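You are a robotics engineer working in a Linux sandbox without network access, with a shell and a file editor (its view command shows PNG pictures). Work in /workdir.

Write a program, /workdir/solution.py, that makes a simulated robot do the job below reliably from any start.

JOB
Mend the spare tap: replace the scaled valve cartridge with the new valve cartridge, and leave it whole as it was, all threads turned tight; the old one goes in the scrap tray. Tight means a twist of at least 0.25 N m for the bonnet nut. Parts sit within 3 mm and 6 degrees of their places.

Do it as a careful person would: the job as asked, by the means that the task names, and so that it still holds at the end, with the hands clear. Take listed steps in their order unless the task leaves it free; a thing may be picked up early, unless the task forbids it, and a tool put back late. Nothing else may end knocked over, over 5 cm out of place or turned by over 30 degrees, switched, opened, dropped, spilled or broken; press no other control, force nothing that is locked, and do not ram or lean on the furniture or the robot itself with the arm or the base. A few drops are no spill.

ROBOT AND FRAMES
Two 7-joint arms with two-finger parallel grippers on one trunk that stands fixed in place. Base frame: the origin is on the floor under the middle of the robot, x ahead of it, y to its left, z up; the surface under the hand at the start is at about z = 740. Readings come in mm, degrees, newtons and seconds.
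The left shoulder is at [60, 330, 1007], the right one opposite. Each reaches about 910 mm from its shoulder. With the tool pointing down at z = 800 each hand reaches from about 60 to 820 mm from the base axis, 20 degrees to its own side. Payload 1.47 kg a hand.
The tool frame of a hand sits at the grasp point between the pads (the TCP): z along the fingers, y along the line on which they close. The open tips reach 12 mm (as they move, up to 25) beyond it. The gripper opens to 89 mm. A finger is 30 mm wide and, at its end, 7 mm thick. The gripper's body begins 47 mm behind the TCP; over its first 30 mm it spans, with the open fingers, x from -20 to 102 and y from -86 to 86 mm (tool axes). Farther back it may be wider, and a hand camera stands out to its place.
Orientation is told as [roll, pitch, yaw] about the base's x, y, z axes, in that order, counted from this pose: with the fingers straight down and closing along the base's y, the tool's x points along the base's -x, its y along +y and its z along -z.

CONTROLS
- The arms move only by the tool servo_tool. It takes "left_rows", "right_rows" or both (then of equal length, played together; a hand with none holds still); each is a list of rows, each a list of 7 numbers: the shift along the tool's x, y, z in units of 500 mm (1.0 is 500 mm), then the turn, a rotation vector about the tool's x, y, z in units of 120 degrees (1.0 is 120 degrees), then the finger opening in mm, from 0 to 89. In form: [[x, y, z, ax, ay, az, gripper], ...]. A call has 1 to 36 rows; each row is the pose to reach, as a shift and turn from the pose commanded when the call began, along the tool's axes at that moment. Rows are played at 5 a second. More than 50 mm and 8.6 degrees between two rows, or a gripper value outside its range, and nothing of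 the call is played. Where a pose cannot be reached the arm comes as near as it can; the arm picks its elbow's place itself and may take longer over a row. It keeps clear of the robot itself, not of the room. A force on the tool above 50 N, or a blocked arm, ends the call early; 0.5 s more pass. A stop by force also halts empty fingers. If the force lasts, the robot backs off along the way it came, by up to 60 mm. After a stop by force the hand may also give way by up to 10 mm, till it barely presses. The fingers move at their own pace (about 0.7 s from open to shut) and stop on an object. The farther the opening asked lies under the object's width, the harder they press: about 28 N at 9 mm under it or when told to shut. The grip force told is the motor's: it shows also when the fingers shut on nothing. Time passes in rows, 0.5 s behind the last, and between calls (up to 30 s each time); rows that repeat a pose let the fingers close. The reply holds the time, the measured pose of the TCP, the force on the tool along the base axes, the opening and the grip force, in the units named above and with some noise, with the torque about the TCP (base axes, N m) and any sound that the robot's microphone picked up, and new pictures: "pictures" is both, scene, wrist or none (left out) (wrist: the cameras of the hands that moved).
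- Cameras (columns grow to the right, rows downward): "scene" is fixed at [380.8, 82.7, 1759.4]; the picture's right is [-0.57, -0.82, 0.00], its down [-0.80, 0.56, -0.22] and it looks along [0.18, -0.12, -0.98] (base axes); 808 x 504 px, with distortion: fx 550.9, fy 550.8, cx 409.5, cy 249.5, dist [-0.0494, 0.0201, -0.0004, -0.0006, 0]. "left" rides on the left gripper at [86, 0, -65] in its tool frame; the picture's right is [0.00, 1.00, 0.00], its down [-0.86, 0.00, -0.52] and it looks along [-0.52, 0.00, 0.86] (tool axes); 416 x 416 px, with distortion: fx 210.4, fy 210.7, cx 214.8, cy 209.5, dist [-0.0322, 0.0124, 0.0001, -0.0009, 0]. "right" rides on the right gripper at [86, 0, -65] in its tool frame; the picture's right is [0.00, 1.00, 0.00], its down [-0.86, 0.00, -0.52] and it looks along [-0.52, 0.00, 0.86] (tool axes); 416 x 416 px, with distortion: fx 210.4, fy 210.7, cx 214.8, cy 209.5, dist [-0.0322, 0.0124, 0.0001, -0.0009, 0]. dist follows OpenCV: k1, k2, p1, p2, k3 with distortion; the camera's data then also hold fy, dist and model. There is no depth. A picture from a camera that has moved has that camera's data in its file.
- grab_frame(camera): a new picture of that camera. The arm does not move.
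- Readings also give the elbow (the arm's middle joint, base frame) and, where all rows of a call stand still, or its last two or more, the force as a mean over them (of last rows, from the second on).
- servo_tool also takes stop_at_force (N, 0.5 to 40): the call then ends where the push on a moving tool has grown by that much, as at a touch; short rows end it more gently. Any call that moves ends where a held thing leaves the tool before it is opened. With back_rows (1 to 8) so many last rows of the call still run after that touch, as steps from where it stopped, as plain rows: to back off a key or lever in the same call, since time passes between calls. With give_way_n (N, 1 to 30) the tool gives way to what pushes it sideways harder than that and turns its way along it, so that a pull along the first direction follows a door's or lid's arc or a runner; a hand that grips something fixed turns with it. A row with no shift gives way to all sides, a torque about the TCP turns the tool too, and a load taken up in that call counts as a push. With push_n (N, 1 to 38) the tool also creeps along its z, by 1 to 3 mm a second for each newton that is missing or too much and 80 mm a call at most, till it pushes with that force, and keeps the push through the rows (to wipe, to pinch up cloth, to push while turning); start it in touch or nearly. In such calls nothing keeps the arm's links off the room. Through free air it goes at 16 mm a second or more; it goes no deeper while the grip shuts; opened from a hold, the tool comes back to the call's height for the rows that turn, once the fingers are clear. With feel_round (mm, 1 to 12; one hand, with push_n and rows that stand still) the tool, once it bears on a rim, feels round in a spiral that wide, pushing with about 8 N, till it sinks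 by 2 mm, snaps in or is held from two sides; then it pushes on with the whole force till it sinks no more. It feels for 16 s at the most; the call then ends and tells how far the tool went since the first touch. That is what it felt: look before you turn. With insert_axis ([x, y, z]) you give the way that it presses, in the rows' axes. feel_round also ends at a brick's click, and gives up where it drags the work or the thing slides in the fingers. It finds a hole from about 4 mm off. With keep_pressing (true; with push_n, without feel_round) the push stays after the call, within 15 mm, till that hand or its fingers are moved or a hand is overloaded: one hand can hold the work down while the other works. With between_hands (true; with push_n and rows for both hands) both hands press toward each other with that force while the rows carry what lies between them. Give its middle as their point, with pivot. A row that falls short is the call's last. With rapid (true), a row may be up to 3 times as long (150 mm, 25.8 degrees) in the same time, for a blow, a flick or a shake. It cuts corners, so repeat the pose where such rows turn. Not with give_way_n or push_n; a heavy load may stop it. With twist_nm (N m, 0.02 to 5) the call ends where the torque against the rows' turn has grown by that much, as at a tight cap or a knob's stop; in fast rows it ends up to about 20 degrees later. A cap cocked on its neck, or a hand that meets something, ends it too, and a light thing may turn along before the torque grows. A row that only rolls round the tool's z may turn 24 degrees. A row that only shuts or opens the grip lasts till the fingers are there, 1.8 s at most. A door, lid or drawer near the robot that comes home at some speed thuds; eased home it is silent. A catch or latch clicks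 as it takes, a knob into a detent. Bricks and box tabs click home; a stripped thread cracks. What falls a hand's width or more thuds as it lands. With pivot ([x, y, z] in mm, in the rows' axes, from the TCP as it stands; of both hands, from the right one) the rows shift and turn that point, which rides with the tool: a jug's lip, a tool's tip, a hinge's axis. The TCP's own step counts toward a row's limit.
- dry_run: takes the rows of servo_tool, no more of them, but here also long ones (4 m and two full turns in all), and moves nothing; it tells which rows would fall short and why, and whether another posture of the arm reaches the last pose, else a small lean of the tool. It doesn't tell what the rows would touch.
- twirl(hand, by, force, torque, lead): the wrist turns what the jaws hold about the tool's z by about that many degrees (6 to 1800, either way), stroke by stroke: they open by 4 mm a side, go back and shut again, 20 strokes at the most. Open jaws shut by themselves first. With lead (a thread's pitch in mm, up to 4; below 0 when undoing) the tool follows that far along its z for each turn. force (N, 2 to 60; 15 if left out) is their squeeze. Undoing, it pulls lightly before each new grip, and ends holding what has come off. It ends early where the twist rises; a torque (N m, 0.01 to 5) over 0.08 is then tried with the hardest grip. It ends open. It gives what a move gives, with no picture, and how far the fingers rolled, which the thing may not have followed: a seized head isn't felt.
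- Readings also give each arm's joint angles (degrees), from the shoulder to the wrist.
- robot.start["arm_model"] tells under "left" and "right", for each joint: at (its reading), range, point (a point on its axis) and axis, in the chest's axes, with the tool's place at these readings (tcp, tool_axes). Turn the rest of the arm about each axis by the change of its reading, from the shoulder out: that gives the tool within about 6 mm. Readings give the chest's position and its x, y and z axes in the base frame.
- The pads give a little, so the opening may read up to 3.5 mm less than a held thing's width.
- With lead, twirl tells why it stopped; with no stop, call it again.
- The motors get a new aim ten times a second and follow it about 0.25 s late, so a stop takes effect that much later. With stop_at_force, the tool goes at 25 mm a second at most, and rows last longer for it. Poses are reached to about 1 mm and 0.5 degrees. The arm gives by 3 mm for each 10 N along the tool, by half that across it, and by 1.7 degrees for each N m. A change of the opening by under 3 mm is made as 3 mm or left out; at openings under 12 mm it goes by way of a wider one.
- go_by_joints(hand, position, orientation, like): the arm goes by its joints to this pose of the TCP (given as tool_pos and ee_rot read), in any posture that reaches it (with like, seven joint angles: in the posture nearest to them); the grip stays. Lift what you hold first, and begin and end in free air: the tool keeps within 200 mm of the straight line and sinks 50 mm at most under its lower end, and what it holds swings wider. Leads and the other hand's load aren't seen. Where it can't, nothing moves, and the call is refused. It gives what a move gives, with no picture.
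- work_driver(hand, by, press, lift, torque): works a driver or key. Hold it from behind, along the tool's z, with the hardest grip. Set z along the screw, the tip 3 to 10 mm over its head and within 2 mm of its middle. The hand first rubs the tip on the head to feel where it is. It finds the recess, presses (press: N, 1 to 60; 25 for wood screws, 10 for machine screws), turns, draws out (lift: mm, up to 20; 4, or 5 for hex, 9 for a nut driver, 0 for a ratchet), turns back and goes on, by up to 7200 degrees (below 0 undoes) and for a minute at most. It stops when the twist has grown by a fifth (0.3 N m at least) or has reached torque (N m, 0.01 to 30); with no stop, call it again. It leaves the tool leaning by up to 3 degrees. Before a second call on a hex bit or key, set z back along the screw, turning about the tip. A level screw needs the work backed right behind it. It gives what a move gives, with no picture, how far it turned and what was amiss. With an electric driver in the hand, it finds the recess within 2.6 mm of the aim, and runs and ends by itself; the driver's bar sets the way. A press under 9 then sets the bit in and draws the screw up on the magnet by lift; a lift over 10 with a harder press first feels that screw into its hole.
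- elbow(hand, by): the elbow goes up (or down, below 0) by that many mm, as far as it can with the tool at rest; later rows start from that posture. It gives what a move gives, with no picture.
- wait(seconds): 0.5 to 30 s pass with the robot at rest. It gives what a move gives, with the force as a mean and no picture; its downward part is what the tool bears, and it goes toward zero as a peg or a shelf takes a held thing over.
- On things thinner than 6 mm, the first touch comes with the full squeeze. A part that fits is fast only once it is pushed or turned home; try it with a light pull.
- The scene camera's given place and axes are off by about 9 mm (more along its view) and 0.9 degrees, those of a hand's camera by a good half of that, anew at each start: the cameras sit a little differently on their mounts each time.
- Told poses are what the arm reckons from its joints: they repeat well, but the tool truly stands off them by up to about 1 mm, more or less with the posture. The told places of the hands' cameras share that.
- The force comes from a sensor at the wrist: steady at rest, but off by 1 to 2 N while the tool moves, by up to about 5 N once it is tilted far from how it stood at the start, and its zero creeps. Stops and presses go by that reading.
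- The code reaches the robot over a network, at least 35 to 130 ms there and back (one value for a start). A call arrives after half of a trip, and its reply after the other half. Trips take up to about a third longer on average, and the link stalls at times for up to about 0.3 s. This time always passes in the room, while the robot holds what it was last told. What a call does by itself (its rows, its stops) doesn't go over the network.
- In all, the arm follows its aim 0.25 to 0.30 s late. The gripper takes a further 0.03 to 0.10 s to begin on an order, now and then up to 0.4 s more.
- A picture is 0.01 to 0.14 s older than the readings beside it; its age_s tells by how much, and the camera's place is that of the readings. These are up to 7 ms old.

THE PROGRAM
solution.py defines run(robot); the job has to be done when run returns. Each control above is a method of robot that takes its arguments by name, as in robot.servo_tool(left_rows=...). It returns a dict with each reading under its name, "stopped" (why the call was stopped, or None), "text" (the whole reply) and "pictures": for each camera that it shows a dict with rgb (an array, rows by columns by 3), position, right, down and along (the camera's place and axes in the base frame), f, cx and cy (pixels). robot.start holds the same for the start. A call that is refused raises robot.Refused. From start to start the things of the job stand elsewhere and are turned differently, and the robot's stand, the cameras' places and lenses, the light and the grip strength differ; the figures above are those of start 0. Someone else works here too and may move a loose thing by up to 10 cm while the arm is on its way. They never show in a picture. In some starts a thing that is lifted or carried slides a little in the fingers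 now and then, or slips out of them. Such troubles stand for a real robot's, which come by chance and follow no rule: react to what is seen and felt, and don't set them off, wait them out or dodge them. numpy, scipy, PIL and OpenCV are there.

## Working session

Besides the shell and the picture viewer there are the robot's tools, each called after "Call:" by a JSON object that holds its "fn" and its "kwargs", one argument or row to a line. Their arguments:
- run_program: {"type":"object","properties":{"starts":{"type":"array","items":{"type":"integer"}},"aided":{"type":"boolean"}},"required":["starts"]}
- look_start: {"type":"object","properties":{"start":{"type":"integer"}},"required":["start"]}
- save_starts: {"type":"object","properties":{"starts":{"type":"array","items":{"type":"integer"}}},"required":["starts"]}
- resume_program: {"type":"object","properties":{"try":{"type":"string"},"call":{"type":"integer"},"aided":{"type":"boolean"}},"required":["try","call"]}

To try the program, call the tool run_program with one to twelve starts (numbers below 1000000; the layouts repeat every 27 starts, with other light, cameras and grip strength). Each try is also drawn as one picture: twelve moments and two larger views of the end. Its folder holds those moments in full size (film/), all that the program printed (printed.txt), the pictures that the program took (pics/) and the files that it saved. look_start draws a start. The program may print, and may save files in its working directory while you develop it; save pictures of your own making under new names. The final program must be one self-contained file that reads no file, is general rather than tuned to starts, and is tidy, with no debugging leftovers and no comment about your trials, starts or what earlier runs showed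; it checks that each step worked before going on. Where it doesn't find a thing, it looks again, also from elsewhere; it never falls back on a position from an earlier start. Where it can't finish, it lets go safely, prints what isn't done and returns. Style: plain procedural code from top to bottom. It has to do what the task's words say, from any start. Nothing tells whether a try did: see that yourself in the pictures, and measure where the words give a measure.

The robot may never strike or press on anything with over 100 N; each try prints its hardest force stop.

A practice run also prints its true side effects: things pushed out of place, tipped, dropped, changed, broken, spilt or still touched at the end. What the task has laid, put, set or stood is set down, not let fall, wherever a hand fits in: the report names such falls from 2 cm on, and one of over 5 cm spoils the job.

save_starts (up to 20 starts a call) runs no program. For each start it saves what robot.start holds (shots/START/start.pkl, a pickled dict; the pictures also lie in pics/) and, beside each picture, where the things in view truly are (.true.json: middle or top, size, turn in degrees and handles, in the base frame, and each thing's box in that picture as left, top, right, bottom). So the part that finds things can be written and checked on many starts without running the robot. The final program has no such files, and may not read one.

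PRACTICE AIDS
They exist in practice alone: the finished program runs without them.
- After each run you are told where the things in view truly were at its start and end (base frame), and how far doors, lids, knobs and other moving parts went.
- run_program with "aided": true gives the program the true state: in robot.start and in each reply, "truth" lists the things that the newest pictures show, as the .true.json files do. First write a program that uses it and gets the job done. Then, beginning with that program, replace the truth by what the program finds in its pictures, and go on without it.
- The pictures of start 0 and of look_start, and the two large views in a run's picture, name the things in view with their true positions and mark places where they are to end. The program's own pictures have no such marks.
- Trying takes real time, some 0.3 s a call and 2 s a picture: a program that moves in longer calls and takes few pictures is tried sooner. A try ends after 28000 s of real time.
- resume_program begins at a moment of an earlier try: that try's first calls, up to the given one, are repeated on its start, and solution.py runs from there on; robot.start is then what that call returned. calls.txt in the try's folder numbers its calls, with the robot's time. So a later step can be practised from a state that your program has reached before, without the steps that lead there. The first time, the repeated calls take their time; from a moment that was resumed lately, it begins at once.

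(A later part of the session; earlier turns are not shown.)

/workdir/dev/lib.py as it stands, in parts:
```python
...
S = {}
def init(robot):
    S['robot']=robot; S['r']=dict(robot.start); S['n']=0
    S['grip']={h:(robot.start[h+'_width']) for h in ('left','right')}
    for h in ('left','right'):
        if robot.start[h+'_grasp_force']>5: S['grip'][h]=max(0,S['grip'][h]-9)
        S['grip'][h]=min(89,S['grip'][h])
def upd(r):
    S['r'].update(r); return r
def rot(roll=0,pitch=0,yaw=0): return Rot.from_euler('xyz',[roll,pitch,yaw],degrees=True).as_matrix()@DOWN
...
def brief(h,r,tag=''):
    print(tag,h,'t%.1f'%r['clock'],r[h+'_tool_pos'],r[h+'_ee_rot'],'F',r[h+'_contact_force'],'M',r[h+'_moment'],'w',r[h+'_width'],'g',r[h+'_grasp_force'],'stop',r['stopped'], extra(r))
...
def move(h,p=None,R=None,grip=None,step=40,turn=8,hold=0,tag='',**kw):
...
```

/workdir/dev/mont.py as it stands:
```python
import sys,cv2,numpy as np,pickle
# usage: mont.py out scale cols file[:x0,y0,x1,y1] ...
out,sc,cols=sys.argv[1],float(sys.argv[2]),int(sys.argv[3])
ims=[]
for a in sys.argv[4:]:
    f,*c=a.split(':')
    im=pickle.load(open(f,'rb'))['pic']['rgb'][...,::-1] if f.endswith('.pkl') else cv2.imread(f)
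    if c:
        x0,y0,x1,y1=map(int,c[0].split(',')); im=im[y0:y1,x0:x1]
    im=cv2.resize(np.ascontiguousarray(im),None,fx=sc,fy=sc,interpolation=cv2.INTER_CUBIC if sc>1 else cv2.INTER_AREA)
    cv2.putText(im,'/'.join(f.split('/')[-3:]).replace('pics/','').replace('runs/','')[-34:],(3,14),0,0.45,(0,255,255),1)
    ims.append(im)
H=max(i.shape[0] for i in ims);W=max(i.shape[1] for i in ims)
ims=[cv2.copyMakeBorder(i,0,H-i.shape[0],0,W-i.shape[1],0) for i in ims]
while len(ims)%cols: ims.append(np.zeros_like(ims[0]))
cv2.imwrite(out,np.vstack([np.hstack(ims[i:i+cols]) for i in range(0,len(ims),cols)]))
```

View /workdir/view/m.png

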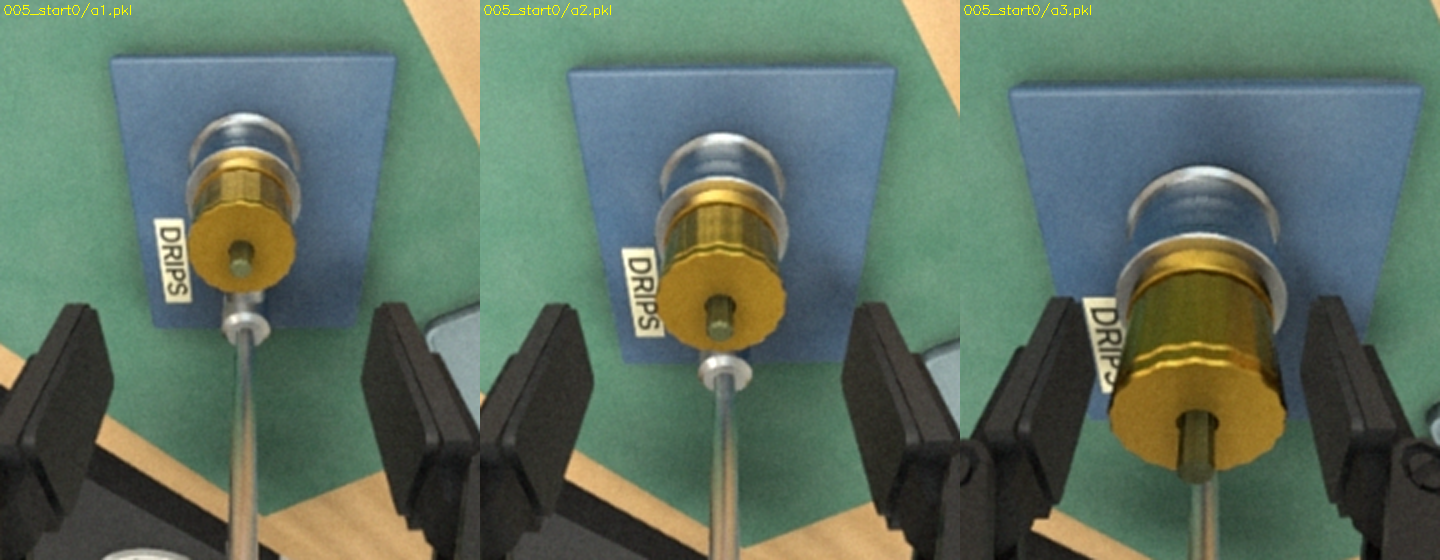

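```bash
cd /workdir; cat > dev/e4.py <<'EOF'
def tr(r,names=('spare tap','bonnet nut','scaled valve cartridge','tap head','new valve cartridge')):
    print('    ',[(t['name'][:6],t['centre'],t['yaw'],t['tilt']) for t in r['truth'] if t['name'] in names])
def rel(h,rows,**kw):
    r=upd(S['robot'].servo_tool(**{h+'_rows':[[float(q[0])/500,float(q[1])/500,float(q[2])/500,q[3]/120,q[4]/120,q[5]/120,q[6]] for q in rows]},**kw)); S['grip'][h]=rows[-1][6]; brief(h,r); return r
def run(robot):
    init(robot)
    # weigh
    for k in range(8):
        r=rel('right',[[0,0,-1.5,0,0,0,20]]*3)
    tr(robot.grab_frame(camera='right'))
    r=rel('right',[[0,0,12,0,0,0,20]]*3)
    tr(robot.grab_frame(camera='right'))
    r=rel('right',[[0,0,0,0,0,0,50]]*2)
    move('right',[484,15,830],rot(0,0,-163))
    for k in range(10):
        rel('right',[[0,0,0,0,0,0,20]])
        rel('right',[[0,0,-0.03*j,0,0,-7*j,20] for j in range(1,11)],twist_nm=1.0)
        r=rel('right',[[0,0,-2,0,0,0,20]]*3)
        tr(robot.grab_frame(camera='right'),('bonnet nut',))
        if r['right_contact_force'][2]>-2: break
        rel('right',[[0,0,2,0,0,0,20],[0,0,2,0,0,0,50],[0,0,2,0,0,0,50]]+[[0,0,2,0,0,7*j,50] for j in range(1,11)])
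EOF
cat dev/lib.py dev/e4.py > solution.py
```

```text
(no output)
```

Call:
{"fn": "resume_program", "kwargs": {
  "try": "005_start0",
  "call": 41,
  "aided": true
}}

```text
start 0: the program ran to its end; ended at 69 s after 17 calls; force stops 0; side effects: st nut is still touched; picture: runs/006_start0/film.png
truly, at the start (base frame, mm): spare tap middle [472.0, -13.0, 845.0], turned -128.0 degrees; new valve cartridge middle [593.0, -256.0, 772.0], turned 80.0 degrees; tap head middle [486.0, 15.0, 827.0], turned -128.0 degrees; scrap top [670.0, 215.0, 744.0], turned -70.0 degrees; spares tray middle [617.0, -291.0, 746.0], turned -100.0 degrees
truly, at the end (base frame, mm): spare tap middle [466.0, -12.0, 845.0], turned -125.0 degrees; new valve cartridge middle [593.0, -256.0, 772.0], turned 80.0 degrees; bonnet nut middle [479.0, 16.0, 822.0], turned -29.0 degrees; tap head middle [659.0, -349.0, 773.0], turned -129.0 degrees; scaled valve cartridge middle [479.0, 16.0, 820.0], turned -125.0 degrees; scrap top [670.0, 215.0, 744.0], turned -70.0 degrees; scrap tray middle [670.0, 215.0, 755.0], turned -70.0 degrees; spares tray middle [617.0, -291.0, 746.0], turned -100.0 degrees; tap leaflet middle [886.0, -45.0, 873.0], turned -90.0 degrees; red tea towel middle [636.0, 426.0, 762.0], its own corners [[676.0, 408.0, 741.0], [731.0, 338.0, 784.0], [576.0, 401.0, 741.0], [636.0, 543.0, 741.0]], 21% lying open
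 right t50.8 [484.5, 14.5, 830.2] [0.1, -0.2, -98.1] F [5.1, -0.7, -3.9] M [0.09, 0.01, -0.05] w 40.0 g 27.7 stop None 
 right t52.0 [484.5, 14.5, 830.2] [0.1, -0.2, -98.1] F [2.9, -1.6, -2.8] M [-0.03, 0.0, 0.04] w 40.0 g 27.0 stop None 
 right t53.2 [484.5, 14.6, 830.2] [0.1, -0.2, -98.1] F [6.0, 0.5, -8.6] M [0.06, -0.36, -0.02] w 40.0 g 27.8 stop None 
 right t54.3 [484.4, 14.6, 830.3] [0.1, -0.2, -98.1] F [8.4, 1.8, -11.0] M [0.03, 0.16, -0.04] w 40.0 g 28.1 stop None 
 right t55.5 [483.3, 14.7, 830.5] [0.0, -0.3, -98.0] F [7.6, 2.2, -12.5] M [0.06, 0.19, 0.01] w 40.0 g 28.0 stop None 
 right t56.7 [482.8, 14.9, 830.5] [0.0, -0.4, -98.0] F [5.4, 0.8, -13.0] M [0.17, -0.08, 0.03] w 40.0 g 27.4 stop None 
 right t57.9 [481.6, 15.2, 830.5] [0.0, -0.5, -97.9] F [5.6, 2.8, -16.9] M [0.06, -0.06, 0.01] w 40.0 g 28.0 stop None 
 right t59.0 [479.6, 15.6, 830.8] [-0.1, -0.5, -97.8] F [2.5, 2.9, -16.5] M [0.02, -0.05, 0.01] w 40.0 g 27.7 stop None 
     [('spare ', [466.0, -12.0, 845.0], -125.0, 0), ('new va', [593.0, -256.0, 772.0], 80.0, 0), ('bonnet', [479.0, 16.0, 822.0], -97.0, 0), ('tap he', [659.0, -349.0, 773.0], -129.0, 0), ('scaled', [479.0, 16.0, 820.0], -125.0, 0)]
 right t60.3 [479.5, 15.6, 830.8] [-0.1, -0.5, -97.8] F [-8.4, -3.4, 3.9] M [-0.22, 0.21, 0.02] w 40.0 g 27.9 stop None 
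     [('spare ', [466.0, -12.0, 845.0], -125.0, 0), ('new va', [593.0, -256.0, 772.0], 80.0, 0), ('bonnet', [479.0, 16.0, 822.0], -98.0, 0), ('tap he', [659.0, -349.0, 773.0], -129.0, 0), ('scaled', [479.0, 16.0, 820.0], -125.0, 0)]
 right t61.9 [479.4, 15.5, 830.8] [-0.1, -0.4, -97.8] F [0.3, 0.0, -0.1] M [-0.01, 0.04, 0.0] w 50.4 g 0.1 stop None 
 right t64.3 [488.4, 14.7, 829.3] [-0.5, 0.3, -163.5] F [0.7, -0.3, -0.3] M [0.04, 0.09, 0.01] w 50.4 g 0.1 stop None 
 right t65.5 [487.5, 18.1, 830.1] [-0.3, 0.4, -163.3] F [-1.0, 4.4, 0.8] M [-0.21, -0.15, -0.05] w 40.0 g 27.7 stop None 
 right t68.0 [480.2, 23.8, 830.4] [-0.3, 0.9, -92.8] F [-11.9, 8.4, 3.6] M [0.2, -0.05, -0.15] w 40.0 g 27.9 stop None 
 right t69.2 [480.2, 23.7, 830.5] [-0.3, 1.0, -92.6] F [-10.8, 9.4, 1.0] M [0.11, 0.12, -0.06] w 40.0 g 28.4 stop None 
     [('bonnet', [479.0, 16.0, 822.0], -29.0, 0)]
```

```bash
cd /workdir; sleep 2; R=$(ls -d runs/* | tail -1); cut -c1-150 $R/printed.txt | sed 's/stop None//; s/ right //'
```

```text
t50.8 [484.5, 14.5, 830.2] [0.1, -0.2, -98.1] F [5.1, -0.7, -3.9] M [0.09, 0.01, -0.05] w 40.0 g 27.7  
t52.0 [484.5, 14.5, 830.2] [0.1, -0.2, -98.1] F [2.9, -1.6, -2.8] M [-0.03, 0.0, 0.04] w 40.0 g 27.0  
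t53.2 [484.5, 14.6, 830.2] [0.1, -0.2, -98.1] F [6.0, 0.5, -8.6] M [0.06, -0.36, -0.02] w 40.0 g 27.8  
t54.3 [484.4, 14.6, 830.3] [0.1, -0.2, -98.1] F [8.4, 1.8, -11.0] M [0.03, 0.16, -0.04] w 40.0 g 28.1  
t55.5 [483.3, 14.7, 830.5] [0.0, -0.3, -98.0] F [7.6, 2.2, -12.5] M [0.06, 0.19, 0.01] w 40.0 g 28.0  
t56.7 [482.8, 14.9, 830.5] [0.0, -0.4, -98.0] F [5.4, 0.8, -13.0] M [0.17, -0.08, 0.03] w 40.0 g 27.4  
t57.9 [481.6, 15.2, 830.5] [0.0, -0.5, -97.9] F [5.6, 2.8, -16.9] M [0.06, -0.06, 0.01] w 40.0 g 28.0  
t59.0 [479.6, 15.6, 830.8] [-0.1, -0.5, -97.8] F [2.5, 2.9, -16.5] M [0.02, -0.05, 0.01] w 40.0 g 27.7  
     [('spare ', [466.0, -12.0, 845.0], -125.0, 0), ('new va', [593.0, -256.0, 772.0], 80.0, 0), ('bonnet', [479.0, 16.0, 822.0], -97.0, 0), ('tap he'
t60.3 [479.5, 15.6, 830.8] [-0.1, -0.5, -97.8] F [-8.4, -3.4, 3.9] M [-0.22, 0.21, 0.02] w 40.0 g 27.9  
     [('spare ', [466.0, -12.0, 845.0], -125.0, 0), ('new va', [593.0, -256.0, 772.0], 80.0, 0), ('bonnet', [479.0, 16.0, 822.0], -98.0, 0), ('tap he'
t61.9 [479.4, 15.5, 830.8] [-0.1, -0.4, -97.8] F [0.3, 0.0, -0.1] M [-0.01, 0.04, 0.0] w 50.4 g 0.1  
t64.3 [488.4, 14.7, 829.3] [-0.5, 0.3, -163.5] F [0.7, -0.3, -0.3] M [0.04, 0.09, 0.01] w 50.4 g 0.1  
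t65.5 [487.5, 18.1, 830.1] [-0.3, 0.4, -163.3] F [-1.0, 4.4, 0.8] M [-0.21, -0.15, -0.05] w 40.0 g 27.7  
t68.0 [480.2, 23.8, 830.4] [-0.3, 0.9, -92.8] F [-11.9, 8.4, 3.6] M [0.2, -0.05, -0.15] w 40.0 g 27.9  
t69.2 [480.2, 23.7, 830.5] [-0.3, 1.0, -92.6] F [-10.8, 9.4, 1.0] M [0.11, 0.12, -0.06] w 40.0 g 28.4  
     [('bonnet', [479.0, 16.0, 822.0], -29.0, 0)]
```

```bash
cd /workdir; cat > dev/lib.py <<'EOF'
import numpy as np, cv2, pickle
from scipy.spatial.transform import Rotation as Rot
DOWN = np.diag([-1.0, 1.0, -1.0])
S = {}
def init(robot):
    S['robot']=robot; S['r']=dict(robot.start); S['n']=0
    S['grip']={h:(robot.start[h+'_width']) for h in ('left','right')}
    S['cmd']={}
    for h in ('left','right'):
        if robot.start[h+'_grasp_force']>5: S['grip'][h]=max(0,S['grip'][h]-20)
        S['grip'][h]=min(89,S['grip'][h])
        S['cmd'][h]=pose(h)
def upd(r):
    S['r'].update(r); return r
def rot(roll=0,pitch=0,yaw=0): return Rot.from_euler('xyz',[roll,pitch,yaw],degrees=True).as_matrix()@DOWN
def pose(h):
    r=S['r']; return np.array(r[h+'_tool_pos'],float), rot(*r[h+'_ee_rot'])
def sync(h): S['cmd'][h]=pose(h)
def brief(h,r,tag=''):
    e=pose(h)[0]-S['cmd'][h][0]
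    print(tag,h[0],'t%.0f'%r['clock'],*r[h+'_tool_pos'],'|',*r[h+'_ee_rot'],'| e',*e.round(1),'| F',*r[h+'_contact_force'],'| M',*r[h+'_moment'],'| w',r[h+'_width'],r[h+'_grasp_force'],extra(r))
def extra(r):
    skip=("left_mean","right_mean","left joints allow","right joints allow",'clock','left_tool','left_ee','left_contact','left_moment','left_width','left_grasp','left_joint','left_elbow','right_tool','right_ee','right_contact','right_moment','right_width','right_grasp','right_joint','right_elbow','chest')
    return ' | '.join(l for l in r['text'].split('\n') if not l.startswith(skip))[:500]
def play(h,poses,grips,tag='',**kw):
    p0,R0=S['cmd'][h]
    rows=[[*map(float,R0.T@(p-p0)/500),*map(float,Rot.from_matrix(R0.T@R).as_rotvec(degrees=True)/120),float(g)] for (p,R),g in zip(poses,grips)]
    r=upd(S['robot'].servo_tool(**{h+'_rows':rows},**kw))
    S['cmd'][h]=poses[-1]; S['grip'][h]=grips[-1]
    brief(h,r,tag)
    if r['stopped']: sync(h)
    return r
def move(h,p=None,R=None,grip=None,step=40,turn=8,hold=0,tag='',**kw):
    p0,R0=S['cmd'][h]
    p=p0 if p is None else np.array(p,float); R=R0 if R is None else R
    w=Rot.from_matrix(R0.T@R).as_rotvec(degrees=True)
    n=max(1,int(np.ceil(max(np.linalg.norm(p-p0)/step,np.linalg.norm(w)/turn))))
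    poses=[(p0+(p-p0)*k/n,R0@Rot.from_rotvec(w*k/n,degrees=True).as_matrix()) for k in range(1,n+1)]
    poses+=[poses[-1]]*hold
    g=S['grip'][h] if grip is None else grip
    for i in range(0,len(poses),36):
        r=play(h,poses[i:i+36],[g]*len(poses[i:i+36]),tag,**kw)
        if r['stopped']: break
    return r
def shift(h,d,**kw): return move(h,S['cmd'][h][0]+np.array(d,float),**kw)
def snap(cam,name=None):
    r=S['robot'].grab_frame(camera=cam)
    pic=r['pictures'][cam]
    S['truth']={t['name']:t for t in r.get('truth') or []}
    if name: pickle.dump({'pic':pic,'truth':r.get('truth'),'r':{k:v for k,v in S['r'].items() if k not in('pictures',)}},open(name+'.pkl','wb'))
    return pic
def tr(names=('spare tap','bonnet nut','scaled valve cartridge','tap head','new valve cartridge')):
    print('    ',*['%s %d %d %d y%d t%d;'%(t['name'][:6],*t['centre'],t['yaw'],t['tilt']) for t in S['truth'].values() if t['name'] in names])
CAMP=np.array([86,0,-65.]); CAMA=np.array([-0.52,0,0.856])
def view_pose(target,dist,R):
    return np.array(target,float)-R@(CAMP+CAMA*dist)
EOF
cat > dev/e5.py <<'EOF'
def run(robot):
    init(robot)
    h='right'
    S['cmd'][h]=(np.array([484,15,830.]),rot(0,0,-128))
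    move(h,grip=20)
    for k in range(14):
        z=S['cmd'][h][0][2]
        move(h,[484,15,z+0.3],rot(0,0,-88),turn=7,twist_nm=1.0,tag='turn')
        r=shift(h,[0,0,2.5],hold=2,tag='pull')
        snap(h); tr(('bonnet nut','spare tap'))
        if r['right_tool_pos'][2]>z+2: break
        shift(h,[0,0,-2.5],grip=50,hold=1)
        move(h,None,rot(0,0,-168),turn=20)
        move(h,grip=20)
EOF
cat dev/lib.py dev/e5.py > solution.py
```

```text
(no output)
```

Call:
{"fn": "resume_program", "kwargs": {
  "try": "005_start0",
  "call": 38,
  "aided": true
}}

```text
start 0: the program ran to its end; ended at 151 s after 82 calls; force stops 0; side effects: st nut is still touched; picture: runs/007_start0/film.png
truly, at the start (base frame, mm): spare tap middle [472.0, -13.0, 845.0], turned -128.0 degrees; new valve cartridge middle [593.0, -256.0, 772.0], turned 80.0 degrees; tap head middle [486.0, 15.0, 827.0], turned -128.0 degrees; scrap top [670.0, 215.0, 744.0], turned -70.0 degrees; spares tray middle [617.0, -291.0, 746.0], turned -100.0 degrees
truly, at the end (base frame, mm): spare tap middle [470.0, -13.0, 845.0], turned -128.0 degrees; new valve cartridge middle [593.0, -256.0, 772.0], turned 80.0 degrees; bonnet nut middle [483.0, 15.0, 828.0], turned -125.0 degrees; tap head middle [659.0, -349.0, 773.0], turned -129.0 degrees; scaled valve cartridge middle [484.0, 15.0, 820.0], turned -128.0 degrees; scrap top [670.0, 215.0, 744.0], turned -70.0 degrees; scrap tray middle [670.0, 215.0, 755.0], turned -70.0 degrees; spares tray middle [617.0, -291.0, 746.0], turned -100.0 degrees; tap leaflet middle [886.0, -45.0, 873.0], turned -90.0 degrees; red tea towel middle [636.0, 426.0, 762.0], its own corners [[676.0, 408.0, 741.0], [731.0, 338.0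, 784.0], [576.0, 401.0, 741.0], [636.0, 543.0, 741.0]], 21% lying open
 15.3 833.1 | 0.0 0.0 -88.1 | e -0.6 0.3 0.1 | F 0.4 -0.1 -0.4 | M 0.02 0.06 0.0 | w 50.4 0.1 
 r t123 483.2 15.4 832.3 | -0.1 -0.1 -168.3 | e -0.8 0.4 -0.7 | F 0.5 -0.5 0.1 | M 0.09 0.06 0.0 | w 50.4 0.0 
 r t124 483.7 14.8 833.5 | 0.0 -0.1 -167.9 | e -0.3 -0.2 0.5 | F -0.3 -1.5 2.6 | M -0.03 0.02 -0.04 | w 39.6 28.4 
turn r t126 484.7 14.0 833.6 | 0.1 -0.2 -87.9 | e 0.7 -1.0 0.3 | F -0.5 -3.2 0.9 | M -0.11 -0.13 -0.05 | w 39.6 28.0 
pull r t128 484.6 14.0 833.6 | 0.1 -0.1 -87.9 | e 0.6 -1.0 -2.2 | F 2.8 -0.4 -4.0 | M -0.1 -0.18 -0.01 | w 39.6 27.3 
     spare  470 -13 845 y-128 t0; bonnet 484 15 825 y-6 t0;
 r t129 484.0 15.3 833.2 | -0.3 0.2 -87.9 | e 0.0 0.3 -0.1 | F 0.3 -0.2 0.0 | M 0.03 0.04 0.01 | w 50.0 0.1 
 r t130 483.6 15.2 833.3 | -0.3 0.0 -168.2 | e -0.4 0.2 0.0 | F 0.0 -0.1 -0.1 | M 0.02 0.01 0.01 | w 50.0 0.0 
 r t131 483.7 14.7 833.3 | -0.2 0.0 -168.2 | e -0.3 -0.3 0.0 | F 0.7 -1.5 0.5 | M -0.02 0.06 -0.02 | w 38.9 28.2 
turn r t134 484.8 14.1 833.8 | 0.0 -0.1 -87.9 | e 0.8 -0.9 0.2 | F 2.8 -1.7 0.2 | M -0.04 0.05 -0.04 | w 38.9 27.8 
pull r t136 484.8 14.1 833.8 | 0.0 -0.1 -87.9 | e 0.8 -0.9 -2.3 | F 4.4 -0.8 -3.5 | M 0.02 0.02 -0.04 | w 38.9 27.8 
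     spare  470 -13 845 y-128 t0; bonnet 484 15 825 y75 t0;
 r t136 483.6 15.2 833.3 | 0.0 -0.1 -87.9 | e -0.4 0.2 -0.3 | F 0.2 0.0 0.0 | M 0.0 0.02 0.01 | w 50.4 0.0 
 r t138 483.5 15.6 833.5 | -0.3 0.1 -168.1 | e -0.5 0.6 -0.1 | F 0.6 -0.3 -0.2 | M 0.04 0.08 0.0 | w 50.4 0.1 
 r t139 483.6 14.8 833.3 | -0.2 0.1 -168.1 | e -0.4 -0.2 -0.3 | F 0.3 -2.0 0.0 | M -0.05 0.01 -0.04 | w 40.0 27.9 
turn r t142 484.6 13.9 833.7 | 0.0 -0.1 -87.9 | e 0.6 -1.1 -0.2 | F -0.6 -3.7 0.8 | M 0.01 -0.01 -0.03 | w 40.0 28.5 
pull r t143 484.6 13.9 833.7 | 0.0 -0.1 -87.8 | e 0.6 -1.1 -2.7 | F 2.9 -0.6 -4.3 | M -0.01 0.0 -0.03 | w 40.0 28.0 
     spare  470 -13 845 y-128 t0; bonnet 484 15 826 y155 t0;
 r t144 483.6 15.2 833.5 | 0.0 -0.1 -87.8 | e -0.4 0.2 -0.4 | F 0.1 -0.3 0.1 | M 0.04 0.01 0.01 | w 50.4 0.1 
 r t146 484.1 15.0 833.4 | -0.3 0.1 -168.2 | e 0.1 0.0 -0.5 | F 0.0 -0.1 0.3 | M 0.0 0.01 0.0 | w 50.4 0.1 
 r t147 484.2 14.7 833.8 | -0.2 0.1 -168.2 | e 0.2 -0.3 -0.1 | F 0.2 -1.0 0.2 | M -0.01 0.0 -0.03 | w 39.6 27.8 
turn r t150 484.5 14.7 834.0 | 0.1 -0.1 -88.0 | e 0.5 -0.3 -0.2 | F 1.8 -1.7 0.2 | M -0.03 -0.07 0.0 | w 39.6 27.2 
pull r t151 484.4 14.7 835.9 | 0.1 -0.1 -88.0 | e 0.4 -0.3 -0.8 | F 3.2 -1.6 -1.6 | M -0.04 -0.03 0.0 | w 39.6 27.8 
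     spare  470 -13 845 y-128 t0; bonnet 483 15 828 y-125 t0;
```

```bash
cd /workdir; R=$(ls -d runs/* | tail -1); grep -E "turn|pull|bonn" $R/printed.txt | cut -c1-140 | awk 'NR<=9 || /bonnet/'
```

```text
turn r t48 484.5 14.4 830.3 | 0.0 -0.3 -88.0 | e 0.5 -0.6 0.0 | F 4.2 -1.0 -0.5 | M 0.03 0.02 -0.04 | w 40.0 27.0 
pull r t49 484.5 14.4 830.3 | 0.1 -0.3 -88.0 | e 0.5 -0.6 -2.5 | F 3.6 -1.2 -0.7 | M -0.05 0.31 0.04 | w 40.0 28.1 
     spare  470 -13 845 y-128 t0; bonnet 484 15 822 y-88 t0;
turn r t56 484.8 14.3 830.4 | 0.1 0.0 -87.9 | e 0.8 -0.7 -0.2 | F 2.9 -1.5 0.0 | M 0.04 0.03 -0.05 | w 39.2 28.3 
pull r t57 484.8 14.3 830.4 | 0.2 -0.1 -87.8 | e 0.8 -0.7 -2.7 | F 5.1 -0.3 -4.1 | M 0.09 0.26 0.0 | w 39.2 27.7 
     spare  470 -13 845 y-128 t0; bonnet 484 15 822 y-8 t0;
turn r t64 484.7 14.2 830.6 | 0.1 -0.2 -88.0 | e 0.7 -0.8 -0.3 | F 4.0 -1.6 0.3 | M 0.01 0.18 -0.03 | w 39.2 28.1 
pull r t65 484.7 14.2 830.6 | 0.2 -0.2 -88.0 | e 0.7 -0.8 -2.8 | F 3.5 -1.3 -1.2 | M -0.03 0.15 0.02 | w 39.2 27.9 
     spare  470 -13 845 y-128 t0; bonnet 484 15 822 y72 t0;
     spare  470 -13 845 y-128 t0; bonnet 484 15 823 y153 t0;
     spare  470 -13 845 y-128 t0; bonnet 484 15 823 y-127 t0;
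     spare  470 -13 845 y-128 t0; bonnet 484 15 823 y-47 t0;
     spare  470 -13 845 y-128 t0; bonnet 484 15 824 y33 t0;
     spare  470 -13 845 y-128 t0; bonnet 484 15 824 y113 t0;
     spare  470 -13 845 y-128 t0; bonnet 484 15 824 y-166 t0;
     spare  470 -13 845 y-128 t0; bonnet 484 15 825 y-86 t0;
     spare  470 -13 845 y-128 t0; bonnet 484 15 825 y-6 t0;
     spare  470 -13 845 y-128 t0; bonnet 484 15 825 y75 t0;
     spare  470 -13 845 y-128 t0; bonnet 484 15 826 y155 t0;
     spare  470 -13 845 y-128 t0; bonnet 483 15 828 y-125 t0;
```

```bash
cd /workdir; cat > dev/e6.py <<'EOF'
def run(robot):
    init(robot)
    h='right'
    R=rot(0,0,-128)
    shift(h,[0,0,30],step=5)
    move(h,[484,15,880],R); snap(h,'a0')
    move(h,[484,15,1000],R)
    move(h,[560,-350,1000],R)
    move(h,[560,-350,780],R)
    r=move(h,[560,-350,755],R,stop_at_force=4)
    move(h,grip=60)
    move(h,[560,-350,1000],R)
    move(h,[484,15,1000],R)
    move(h,[484,15,870],R); snap(h,'a1'); tr()
    move(h,[484,15,832],R,grip=45,hold=1); snap(h,'a2')
    move(h,grip=5)
    move(h,None,rot(0,0,-113),turn=1.5,twist_nm=0.15); snap(h); tr()
    move(h,None,R)
    move(h,[484,15,832],R)
    for k in range(6): shift(h,[0,0,3],hold=1)
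    snap(h,'a3'); tr()
    move(h,[484,15,900],R); snap(h,'a4'); tr()
    move(h,[484+30,15+38,890],R); snap(h,'a5')
    move('left',[370,170,900],rot(0,-50,-50)); snap('left','a6')
EOF
cat dev/lib.py dev/e6.py > solution.py
```

```text
(no output)
```

Call:
{"fn": "resume_program", "kwargs": {
  "try": "007_start0",
  "call": 120,
  "aided": true
}}

```text
start 0: the program ran to its end; ended at 187 s after 32 calls; force stops 0; side effects: st valve old is still touched; picture: runs/008_start0/film.png
truly, at the start (base frame, mm): spare tap middle [472.0, -13.0, 845.0], turned -128.0 degrees; new valve cartridge middle [593.0, -256.0, 772.0], turned 80.0 degrees; tap head middle [486.0, 15.0, 827.0], turned -128.0 degrees; scrap top [670.0, 215.0, 744.0], turned -70.0 degrees; spares tray middle [617.0, -291.0, 746.0], turned -100.0 degrees
truly, at the end (base frame, mm): spare tap middle [467.0, -12.0, 845.0], turned -126.0 degrees; new valve cartridge middle [593.0, -256.0, 772.0], turned 80.0 degrees; bonnet nut middle [558.0, -348.0, 758.0], turned -166.0 degrees; tap head middle [660.0, -349.0, 773.0], turned -129.0 degrees; scaled valve cartridge middle [513.0, 53.0, 870.0], turned -121.0 degrees; scrap top [670.0, 215.0, 744.0], turned -70.0 degrees; scrap tray middle [670.0, 215.0, 755.0], turned -70.0 degrees; tap leaflet middle [886.0, -45.0, 873.0], turned -90.0 degrees; spares tray middle [617.0, -291.0, 746.0], turned -100.0 degrees; red tea towel middle [636.0, 426.0, 762.0], its own corners [[676.0, 408.0, 741.0], [731.0, 338.0, 784.0], [576.0, 401.0, 741.0], [636.0, 543.0, 741.0]], 21% lying open
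999.1 | -0.3 0.2 -128.0 | e -0.5 -0.9 -0.9 | F 0.2 -0.2 -0.3 | M 0.04 0.05 0.01 | w 60.1 0.1 
 r t167 485.0 13.8 1001.9 | -0.2 0.0 -128.2 | e 1.0 -1.2 1.9 | F 0.5 -0.2 -0.3 | M 0.01 0.06 -0.01 | w 60.1 0.1 
 r t168 485.3 14.3 871.8 | -0.4 0.1 -128.1 | e 1.3 -0.7 1.8 | F 0.1 -0.3 0.8 | M 0.04 0.01 0.01 | w 60.1 0.2 
     spare  470 -13 845 y-128 t0; new va 593 -256 772 y80 t0; bonnet 558 -348 758 y-166 t0; tap he 660 -349 773 y-129 t0; scaled 483 15 820 y-128 t0;
 r t170 484.2 14.9 833.1 | -0.3 0.0 -128.1 | e 0.2 -0.1 1.1 | F 0.2 -0.2 0.2 | M 0.02 0.04 0.0 | w 44.6 0.1 
 r t170 484.4 14.6 833.2 | -0.3 0.0 -128.1 | e 0.4 -0.4 1.2 | F 0.9 -0.7 0.3 | M -0.16 -0.13 -0.13 | w 32.4 27.7 
 r t174 484.4 14.3 833.3 | -0.1 0.1 -113.2 | e 0.4 -0.7 1.3 | F 2.7 -2.0 0.1 | M -0.04 -0.02 -0.05 | w 31.3 28.6 
     spare  470 -13 845 y-128 t0; new va 593 -256 772 y80 t0; bonnet 558 -348 758 y-166 t0; tap he 660 -349 773 y-129 t0; scaled 483 15 820 y-128 t0;
 r t174 485.0 15.5 833.4 | -0.1 0.0 -127.5 | e 1.0 0.5 1.4 | F 4.9 -0.6 0.5 | M 0.03 -0.11 0.29 | w 32.4 28.3 
 r t175 485.0 15.4 833.5 | -0.1 0.0 -127.7 | e 1.0 0.4 1.5 | F 4.7 -0.3 0.5 | M -0.09 -0.25 0.13 | w 32.4 27.9 
 r t176 485.0 15.4 833.5 | -0.1 0.0 -127.8 | e 1.0 0.4 -1.5 | F 6.9 1.1 -5.2 | M 0.0 -0.25 0.06 | w 32.4 27.9 
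 r t177 485.0 15.4 833.5 | -0.1 0.0 -127.8 | e 1.0 0.4 -4.5 | F 8.3 3.2 -10.6 | M 0.14 -0.24 0.09 | w 32.4 27.4 
 r t178 482.4 15.7 833.9 | -0.3 -0.3 -127.6 | e -1.6 0.7 -7.1 | F 5.5 3.3 -13.7 | M 0.15 -0.18 0.12 | w 32.4 27.7 
 r t179 480.8 15.4 835.2 | -0.4 -0.6 -127.7 | e -3.2 0.4 -8.8 | F 3.6 3.2 -16.1 | M 0.17 -0.14 0.05 | w 32.4 29.1 
 r t180 480.2 15.0 836.3 | -0.5 -0.8 -127.8 | e -3.8 0.0 -10.7 | F 3.5 2.0 -18.8 | M 0.08 -0.04 0.03 | w 32.4 27.8 
 r t181 481.9 16.1 846.4 | -0.7 -0.4 -127.9 | e -2.1 1.1 -3.6 | F -2.4 0.4 -12.8 | M 0.09 0.15 0.0 | w 24.8 27.7 
     spare  467 -12 845 y-126 t0; new va 593 -256 772 y80 t0; bonnet 558 -348 758 y-166 t0; tap he 660 -349 773 y-129 t0; scaled 480 16 824 y-126 t0;
 r t183 484.2 14.7 900.2 | -0.4 -0.2 -128.1 | e 0.2 -0.3 0.2 | F 0.1 -0.7 -0.3 | M 0.1 0.01 0.01 | w 24.8 28.0 
     spare  467 -12 845 y-126 t0; new va 593 -256 772 y80 t0; bonnet 558 -348 758 y-166 t0; tap he 660 -349 773 y-129 t0; scaled 483 15 878 y-126 t0;
 r t185 514.6 52.3 891.2 | -0.4 -0.2 -128.1 | e 0.6 -0.7 1.2 | F 0.3 -0.6 -0.3 | M 0.08 0.04 0.01 | w 24.8 27.9 
 l t187 370.3 170.3 900.0 | -0.4 -50.1 -49.4 | e 0.3 0.3 0.0 | F 1.2 -0.2 -0.9 | M -0.03 0.01 -0.05 | w 88.9 0.0
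```

```bash
cd /workdir; R=$(ls -d runs/* | tail -1); grep stopped $R/printed.txt; python3 dev/mont.py view/m.png 2 3 $R/a0.pkl:90,110,330,390 $R/a1.pkl:90,110,330,390 $R/a2.pkl:90,110,330,390 $R/a4.pkl:90,110,330,390 $R/a5.pkl:90,110,330,390 $R/a6.pkl:90,110,330,390
```

```text
 r t162 560.2 -349.5 768.4 | 0.1 0.1 -127.9 | e 0.2 0.5 13.4 | F -0.2 0.0 0.7 | M -0.08 0.01 -0.01 | w 39.6 27.4 stopped in row 1 (right hand): the force on the tool changed by as much as was asked; the commanded pose now lies on the row's line, as far along as the tool got
```

View /workdir/view/m.png

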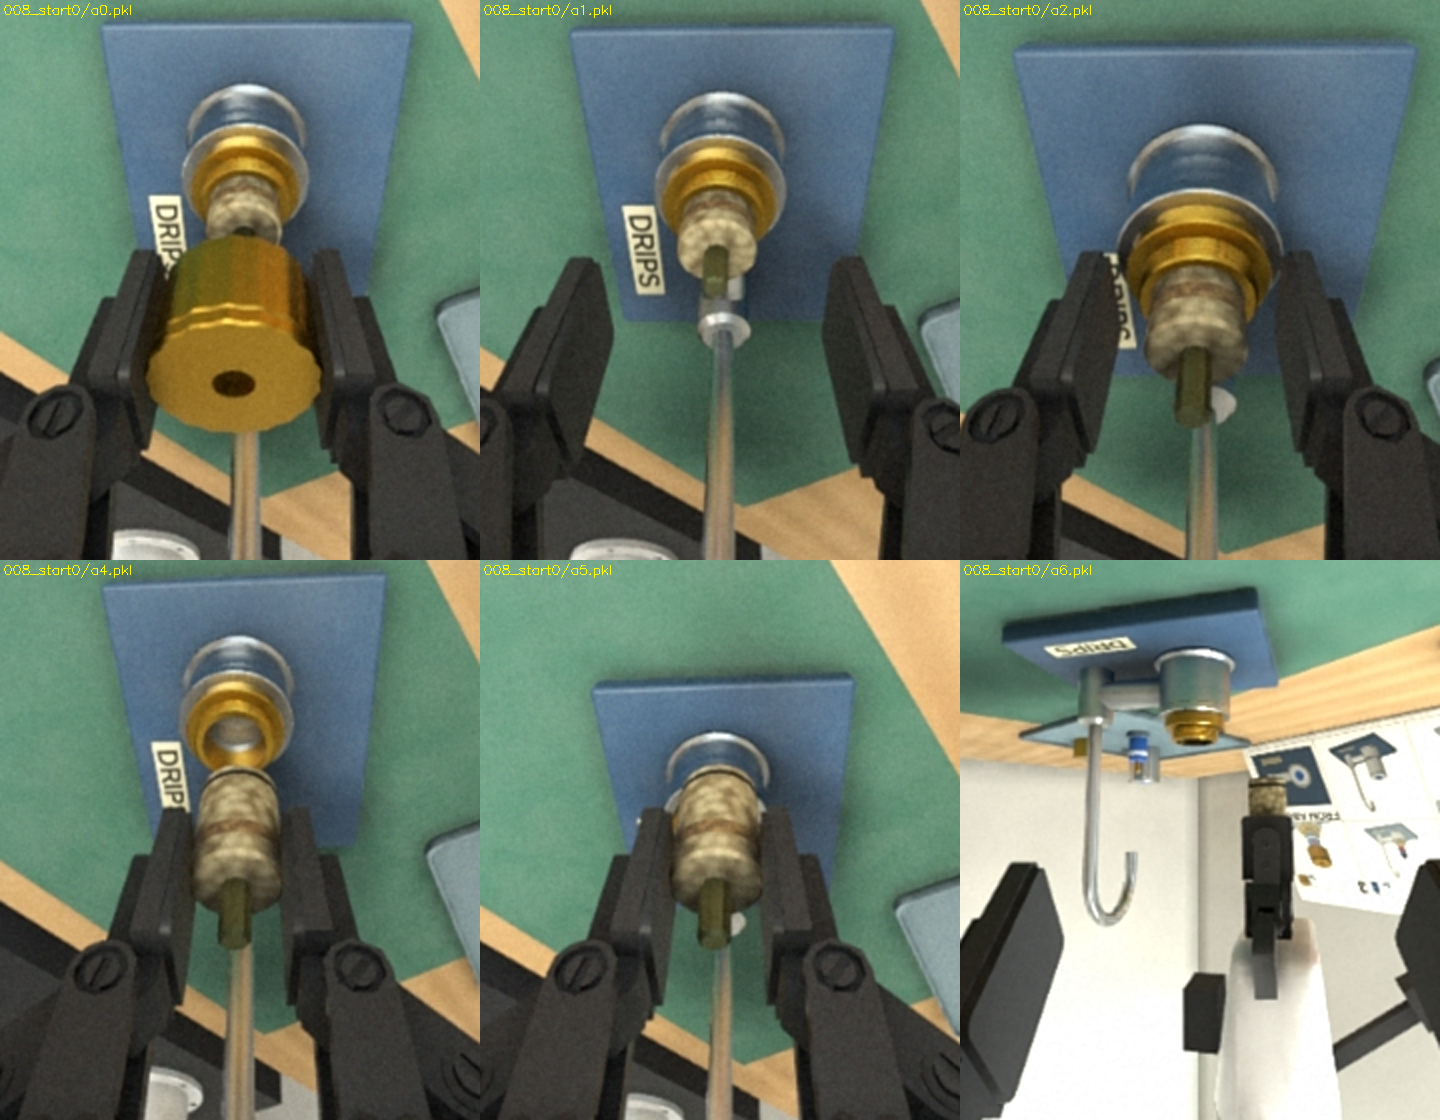

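```bash
cd /workdir; cat > dev/e7.py <<'EOF'
def run(robot):
    init(robot)
    h='right'
    R=rot(0,0,-128)
    move('left',[350,300,1050],rot(0,0,0))
    move(h,[400,130,890],R)
    move(h,[400,130,800],R)
    r=move(h,[400,130,770],R,stop_at_force=3)
    move(h,grip=60); shift(h,[0,0,40]); snap(h,'b0'); tr()
    move(h,[400,130,1000],R)
    move(h,[593,-256,1000],R)
    move(h,[593,-256,830],R); snap(h,'b1')
    move(h,[593,-256,793],R,grip=45,hold=1)
    move(h,grip=5); snap(h,'b2')
    for k in range(3): shift(h,[0,0,4],hold=1)
    move(h,[593,-256,1020],R)
    move(h,[480,16,1020],R)
    move(h,[480,16,875],R,hold=2); snap(h,'b3'); tr()
    r=move(h,[480,16,835],R,stop_at_force=3); snap(h); tr()
    for k in range(12): 
        r=shift(h,[0,0,-2],hold=1)
        if r['right_contact_force'][2]>30: break
    snap(h,'b4'); tr()
EOF
cat dev/lib.py dev/e7.py > solution.py
```

```text
(no output)
```

Call:
{"fn": "resume_program", "kwargs": {
  "try": "008_start0",
  "call": 152,
  "aided": true
}}

```text
start 0: the program ran to its end; ended at 226 s after 34 calls; force stops 0; side effects: st tap is still touched; st valve is still touched; picture: runs/009_start0/film.png
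truly, at the start (base frame, mm): spare tap middle [472.0, -13.0, 845.0], turned -128.0 degrees; new valve cartridge middle [593.0, -256.0, 772.0], turned 80.0 degrees; tap head middle [486.0, 15.0, 827.0], turned -128.0 degrees; scrap top [670.0, 215.0, 744.0], turned -70.0 degrees; spares tray middle [617.0, -291.0, 746.0], turned -100.0 degrees
truly, at the end (base frame, mm): spare tap middle [467.0, -12.0, 845.0], turned -126.0 degrees; new valve cartridge middle [480.0, 16.0, 820.0], turned 85.0 degrees; bonnet nut middle [558.0, -348.0, 758.0], turned -166.0 degrees; tap head middle [660.0, -349.0, 773.0], turned -129.0 degrees; scaled valve cartridge middle [399.0, 130.0, 768.0], turned -126.0 degrees; scrap top [670.0, 215.0, 744.0], turned -70.0 degrees; scrap tray middle [670.0, 215.0, 755.0], turned -70.0 degrees; spares tray middle [617.0, -291.0, 746.0], turned -100.0 degrees; tap leaflet middle [886.0, -45.0, 873.0], turned -90.0 degrees; red tea towel middle [636.0, 426.0, 762.0], its own corners [[676.0, 408.0, 741.0], [731.0, 338.0, 784.0], [576.0, 401.0, 741.0], [636.0, 543.0, 741.0]], 21% lying open
 797.1 | 0.0 0.0 -128.1 | e 0.6 0.2 0.1 | F 0.2 -0.3 -0.6 | M 0.03 0.01 0.0 | w 24.8 27.5 
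 r t207 593.3 -256.1 801.0 | 0.0 0.0 -128.1 | e 0.3 -0.1 0.0 | F 0.1 -0.5 -0.1 | M 0.08 0.01 0.0 | w 24.8 27.9 
 r t208 593.4 -255.7 805.5 | 0.0 0.0 -128.1 | e 0.4 0.3 0.5 | F 0.5 -0.2 -0.2 | M 0.02 0.06 0.0 | w 24.8 28.0 
 r t210 592.3 -256.2 1019.8 | 0.0 0.0 -128.1 | e -0.7 -0.2 -0.2 | F 0.3 -0.4 -0.4 | M 0.07 0.03 0.0 | w 24.8 27.7 
 r t212 480.2 14.9 1019.7 | 0.0 0.1 -128.2 | e 0.2 -1.1 -0.3 | F 0.1 -0.9 -0.6 | M 0.12 0.01 0.01 | w 24.5 28.3 
 r t214 480.1 15.9 874.7 | 0.0 0.1 -128.1 | e 0.1 -0.1 -0.3 | F 0.6 -0.2 -0.3 | M 0.02 0.1 0.01 | w 24.5 27.9 
     spare  467 -12 845 y-126 t0; new va 479 16 852 y85 t0; bonnet 558 -348 758 y-166 t0; tap he 660 -349 773 y-129 t0; scaled 399 130 768 y-126 t0;
 r t216 480.8 15.7 843.1 | 0.0 0.1 -128.1 | e 0.8 -0.3 8.1 | F 0.5 -0.2 0.5 | M -0.01 0.04 0.0 | w 24.5 27.6 stopped in row 1 (right hand): the force on the tool changed by as much as was asked; the commanded pose now lies on the row's line, as far along as the tool got
     spare  467 -12 845 y-126 t0; new va 480 16 820 y85 t0; bonnet 558 -348 758 y-166 t0; tap he 660 -349 773 y-129 t0; scaled 399 130 768 y-126 t0;
 r t218 480.8 15.9 843.1 | 0.0 0.1 -128.1 | e 0.0 0.2 2.0 | F -1.2 -1.2 4.3 | M -0.04 0.06 0.01 | w 24.5 27.7 
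 r t218 480.8 15.9 843.1 | 0.0 0.2 -128.1 | e 0.0 0.2 4.0 | F -1.3 -0.8 7.2 | M -0.09 0.12 0.0 | w 24.5 28.2 
 r t219 480.8 15.9 843.1 | 0.0 0.2 -128.1 | e 0.0 0.2 6.0 | F -4.9 -3.8 12.0 | M -0.1 0.11 0.02 | w 24.5 28.1 
 r t220 480.8 15.8 843.1 | 0.0 0.2 -128.1 | e 0.0 0.1 8.0 | F -4.7 -3.2 15.0 | M -0.15 0.18 0.01 | w 24.5 28.4 
 r t221 480.8 15.8 843.1 | -0.1 0.2 -128.1 | e 0.0 0.1 10.0 | F -8.2 -6.1 19.8 | M -0.17 0.17 0.02 | w 24.5 28.1 
 r t222 480.8 15.8 843.1 | -0.1 0.3 -128.1 | e 0.0 0.1 12.0 | F -8.5 -5.8 22.7 | M -0.17 0.21 0.01 | w 24.5 28.3 
 r t223 480.8 15.8 843.1 | -0.1 0.3 -128.2 | e 0.0 0.1 14.0 | F -10.4 -8.9 27.1 | M -0.18 0.26 0.02 | w 24.5 28.1 
 r t224 481.1 16.2 842.1 | -0.1 0.5 -128.2 | e 0.3 0.5 15.0 | F -9.4 -7.8 27.5 | M -0.15 0.26 0.02 | w 24.5 28.0 
 r t225 481.4 16.4 841.1 | -0.1 0.5 -128.2 | e 0.6 0.7 16.0 | F -9.3 -7.6 29.1 | M -0.19 0.28 0.02 | w 24.5 27.5 
 r t226 481.7 16.7 840.4 | 0.0 0.4 -128.1 | e 0.9 1.0 17.3 | F -10.5 -8.7 31.4 | M -0.26 0.29 0.06 | w 24.5 28.3 
     spare  467 -12 845 y-126 t0; new va 480 16 820 y85 t0; bonnet 558 -348 758 y-166 t0; tap he 660 -349 773 y-129 t0; scaled 399 130 768 y-126 t0;
```

```bash
cd /workdir; sleep 5; R=$(ls -d runs/* | tail -1); cut -c1-160 $R/printed.txt | sed -n '4,7p;11,24p'
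```

```text
 r t194 400.5 130.8 790.1 | 0.0 0.1 -128.1 | e 0.5 0.8 20.1 | F 0.3 -0.4 0.4 | M 0.05 0.07 0.01 | w 24.8 28.1 stopped in row 1 (right hand): the force on the to
 r t195 400.5 130.7 790.0 | 0.0 0.1 -128.1 | e 0.0 -0.1 -0.1 | F 0.3 -0.3 0.1 | M 0.04 0.04 0.01 | w 59.8 0.0 
 r t196 400.6 129.9 829.4 | 0.0 0.1 -128.1 | e 0.1 -0.9 -0.7 | F 0.4 -0.4 -0.1 | M 0.05 0.06 0.01 | w 59.8 0.1 
     spare  467 -12 845 y-126 t0; new va 593 -256 772 y80 t0; bonnet 558 -348 758 y-166 t0; tap he 660 -349 773 y-129 t0; scaled 399 130 768 y-126 t0;
 r t204 593.2 -256.8 792.4 | 0.0 0.0 -128.1 | e 0.2 -0.8 -0.6 | F 0.1 -0.3 0.0 | M 0.05 0.0 0.01 | w 44.3 0.2 
 r t205 593.5 -256.0 793.1 | 0.0 0.0 -128.1 | e 0.5 0.0 0.1 | F -0.1 -0.2 -0.1 | M -0.01 -0.01 0.01 | w 24.8 27.7 
 r t206 593.6 -255.8 797.1 | 0.0 0.0 -128.1 | e 0.6 0.2 0.1 | F 0.2 -0.3 -0.6 | M 0.03 0.01 0.0 | w 24.8 27.5 
 r t207 593.3 -256.1 801.0 | 0.0 0.0 -128.1 | e 0.3 -0.1 0.0 | F 0.1 -0.5 -0.1 | M 0.08 0.01 0.0 | w 24.8 27.9 
 r t208 593.4 -255.7 805.5 | 0.0 0.0 -128.1 | e 0.4 0.3 0.5 | F 0.5 -0.2 -0.2 | M 0.02 0.06 0.0 | w 24.8 28.0 
 r t210 592.3 -256.2 1019.8 | 0.0 0.0 -128.1 | e -0.7 -0.2 -0.2 | F 0.3 -0.4 -0.4 | M 0.07 0.03 0.0 | w 24.8 27.7 
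 r t212 480.2 14.9 1019.7 | 0.0 0.1 -128.2 | e 0.2 -1.1 -0.3 | F 0.1 -0.9 -0.6 | M 0.12 0.01 0.01 | w 24.5 28.3 
 r t214 480.1 15.9 874.7 | 0.0 0.1 -128.1 | e 0.1 -0.1 -0.3 | F 0.6 -0.2 -0.3 | M 0.02 0.1 0.01 | w 24.5 27.9 
     spare  467 -12 845 y-126 t0; new va 479 16 852 y85 t0; bonnet 558 -348 758 y-166 t0; tap he 660 -349 773 y-129 t0; scaled 399 130 768 y-126 t0;
 r t216 480.8 15.7 843.1 | 0.0 0.1 -128.1 | e 0.8 -0.3 8.1 | F 0.5 -0.2 0.5 | M -0.01 0.04 0.0 | w 24.5 27.6 stopped in row 1 (right hand): the force on the too
     spare  467 -12 845 y-126 t0; new va 480 16 820 y85 t0; bonnet 558 -348 758 y-166 t0; tap he 660 -349 773 y-129 t0; scaled 399 130 768 y-126 t0;
 r t218 480.8 15.9 843.1 | 0.0 0.1 -128.1 | e 0.0 0.2 2.0 | F -1.2 -1.2 4.3 | M -0.04 0.06 0.01 | w 24.5 27.7 
 r t218 480.8 15.9 843.1 | 0.0 0.2 -128.1 | e 0.0 0.2 4.0 | F -1.3 -0.8 7.2 | M -0.09 0.12 0.0 | w 24.5 28.2 
 r t219 480.8 15.9 843.1 | 0.0 0.2 -128.1 | e 0.0 0.2 6.0 | F -4.9 -3.8 12.0 | M -0.1 0.11 0.02 | w 24.5 28.1 
```

```bash
cd /workdir; cat > dev/e8.py <<'EOF'
def run(robot):
    init(robot)
    h='right'
    R=rot(0,0,-128)
    S['cmd'][h]=(np.array([480,16,843.1]),R)
    move(h,grip=60)
    move(h,[480,16,900],R); snap(h,'c0'); tr()
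    move(h,[480,16,1020],R)
    move(h,[558,-348,1020],R)
    move(h,[558,-348,820],R); snap(h,'c1')
    move(h,[558,-348,770],R,hold=1)
    move(h,grip=15)
    move(h,[558,-348,1020],R)
    move(h,[480,16,1020],R)
    R=rot(0,0,-88)
    move(h,[480,16,880],R,hold=2); snap(h,'c2'); tr()
    r=move(h,[480,16,825],R,stop_at_force=3); snap(h); tr()
    shift(h,[0,0,-2],hold=1)
    for k in range(16):
        z=pose(h)[0][2]
        r=move(h,[480,16,z-2],rot(0,0,-168),turn=4,twist_nm=0.15,tag='turn')
        snap(h); tr(('bonnet nut','spare tap'))
        if r['stopped']: break
        shift(h,[0,0,1.7],grip=50,hold=1)
        move(h,None,rot(0,0,-88),turn=20)
        move(h,grip=20)
EOF
cat dev/lib.py dev/e8.py > solution.py; grep -n "" runs/009_start0/calls.txt | tail -16 | head -5
```

```text
171:171 212.4 s servo_tool
172:172 214.2 s servo_tool
173:173 214.2 s grab_frame
174:174 216.5 s servo_tool
175:175 216.5 s grab_frame
```

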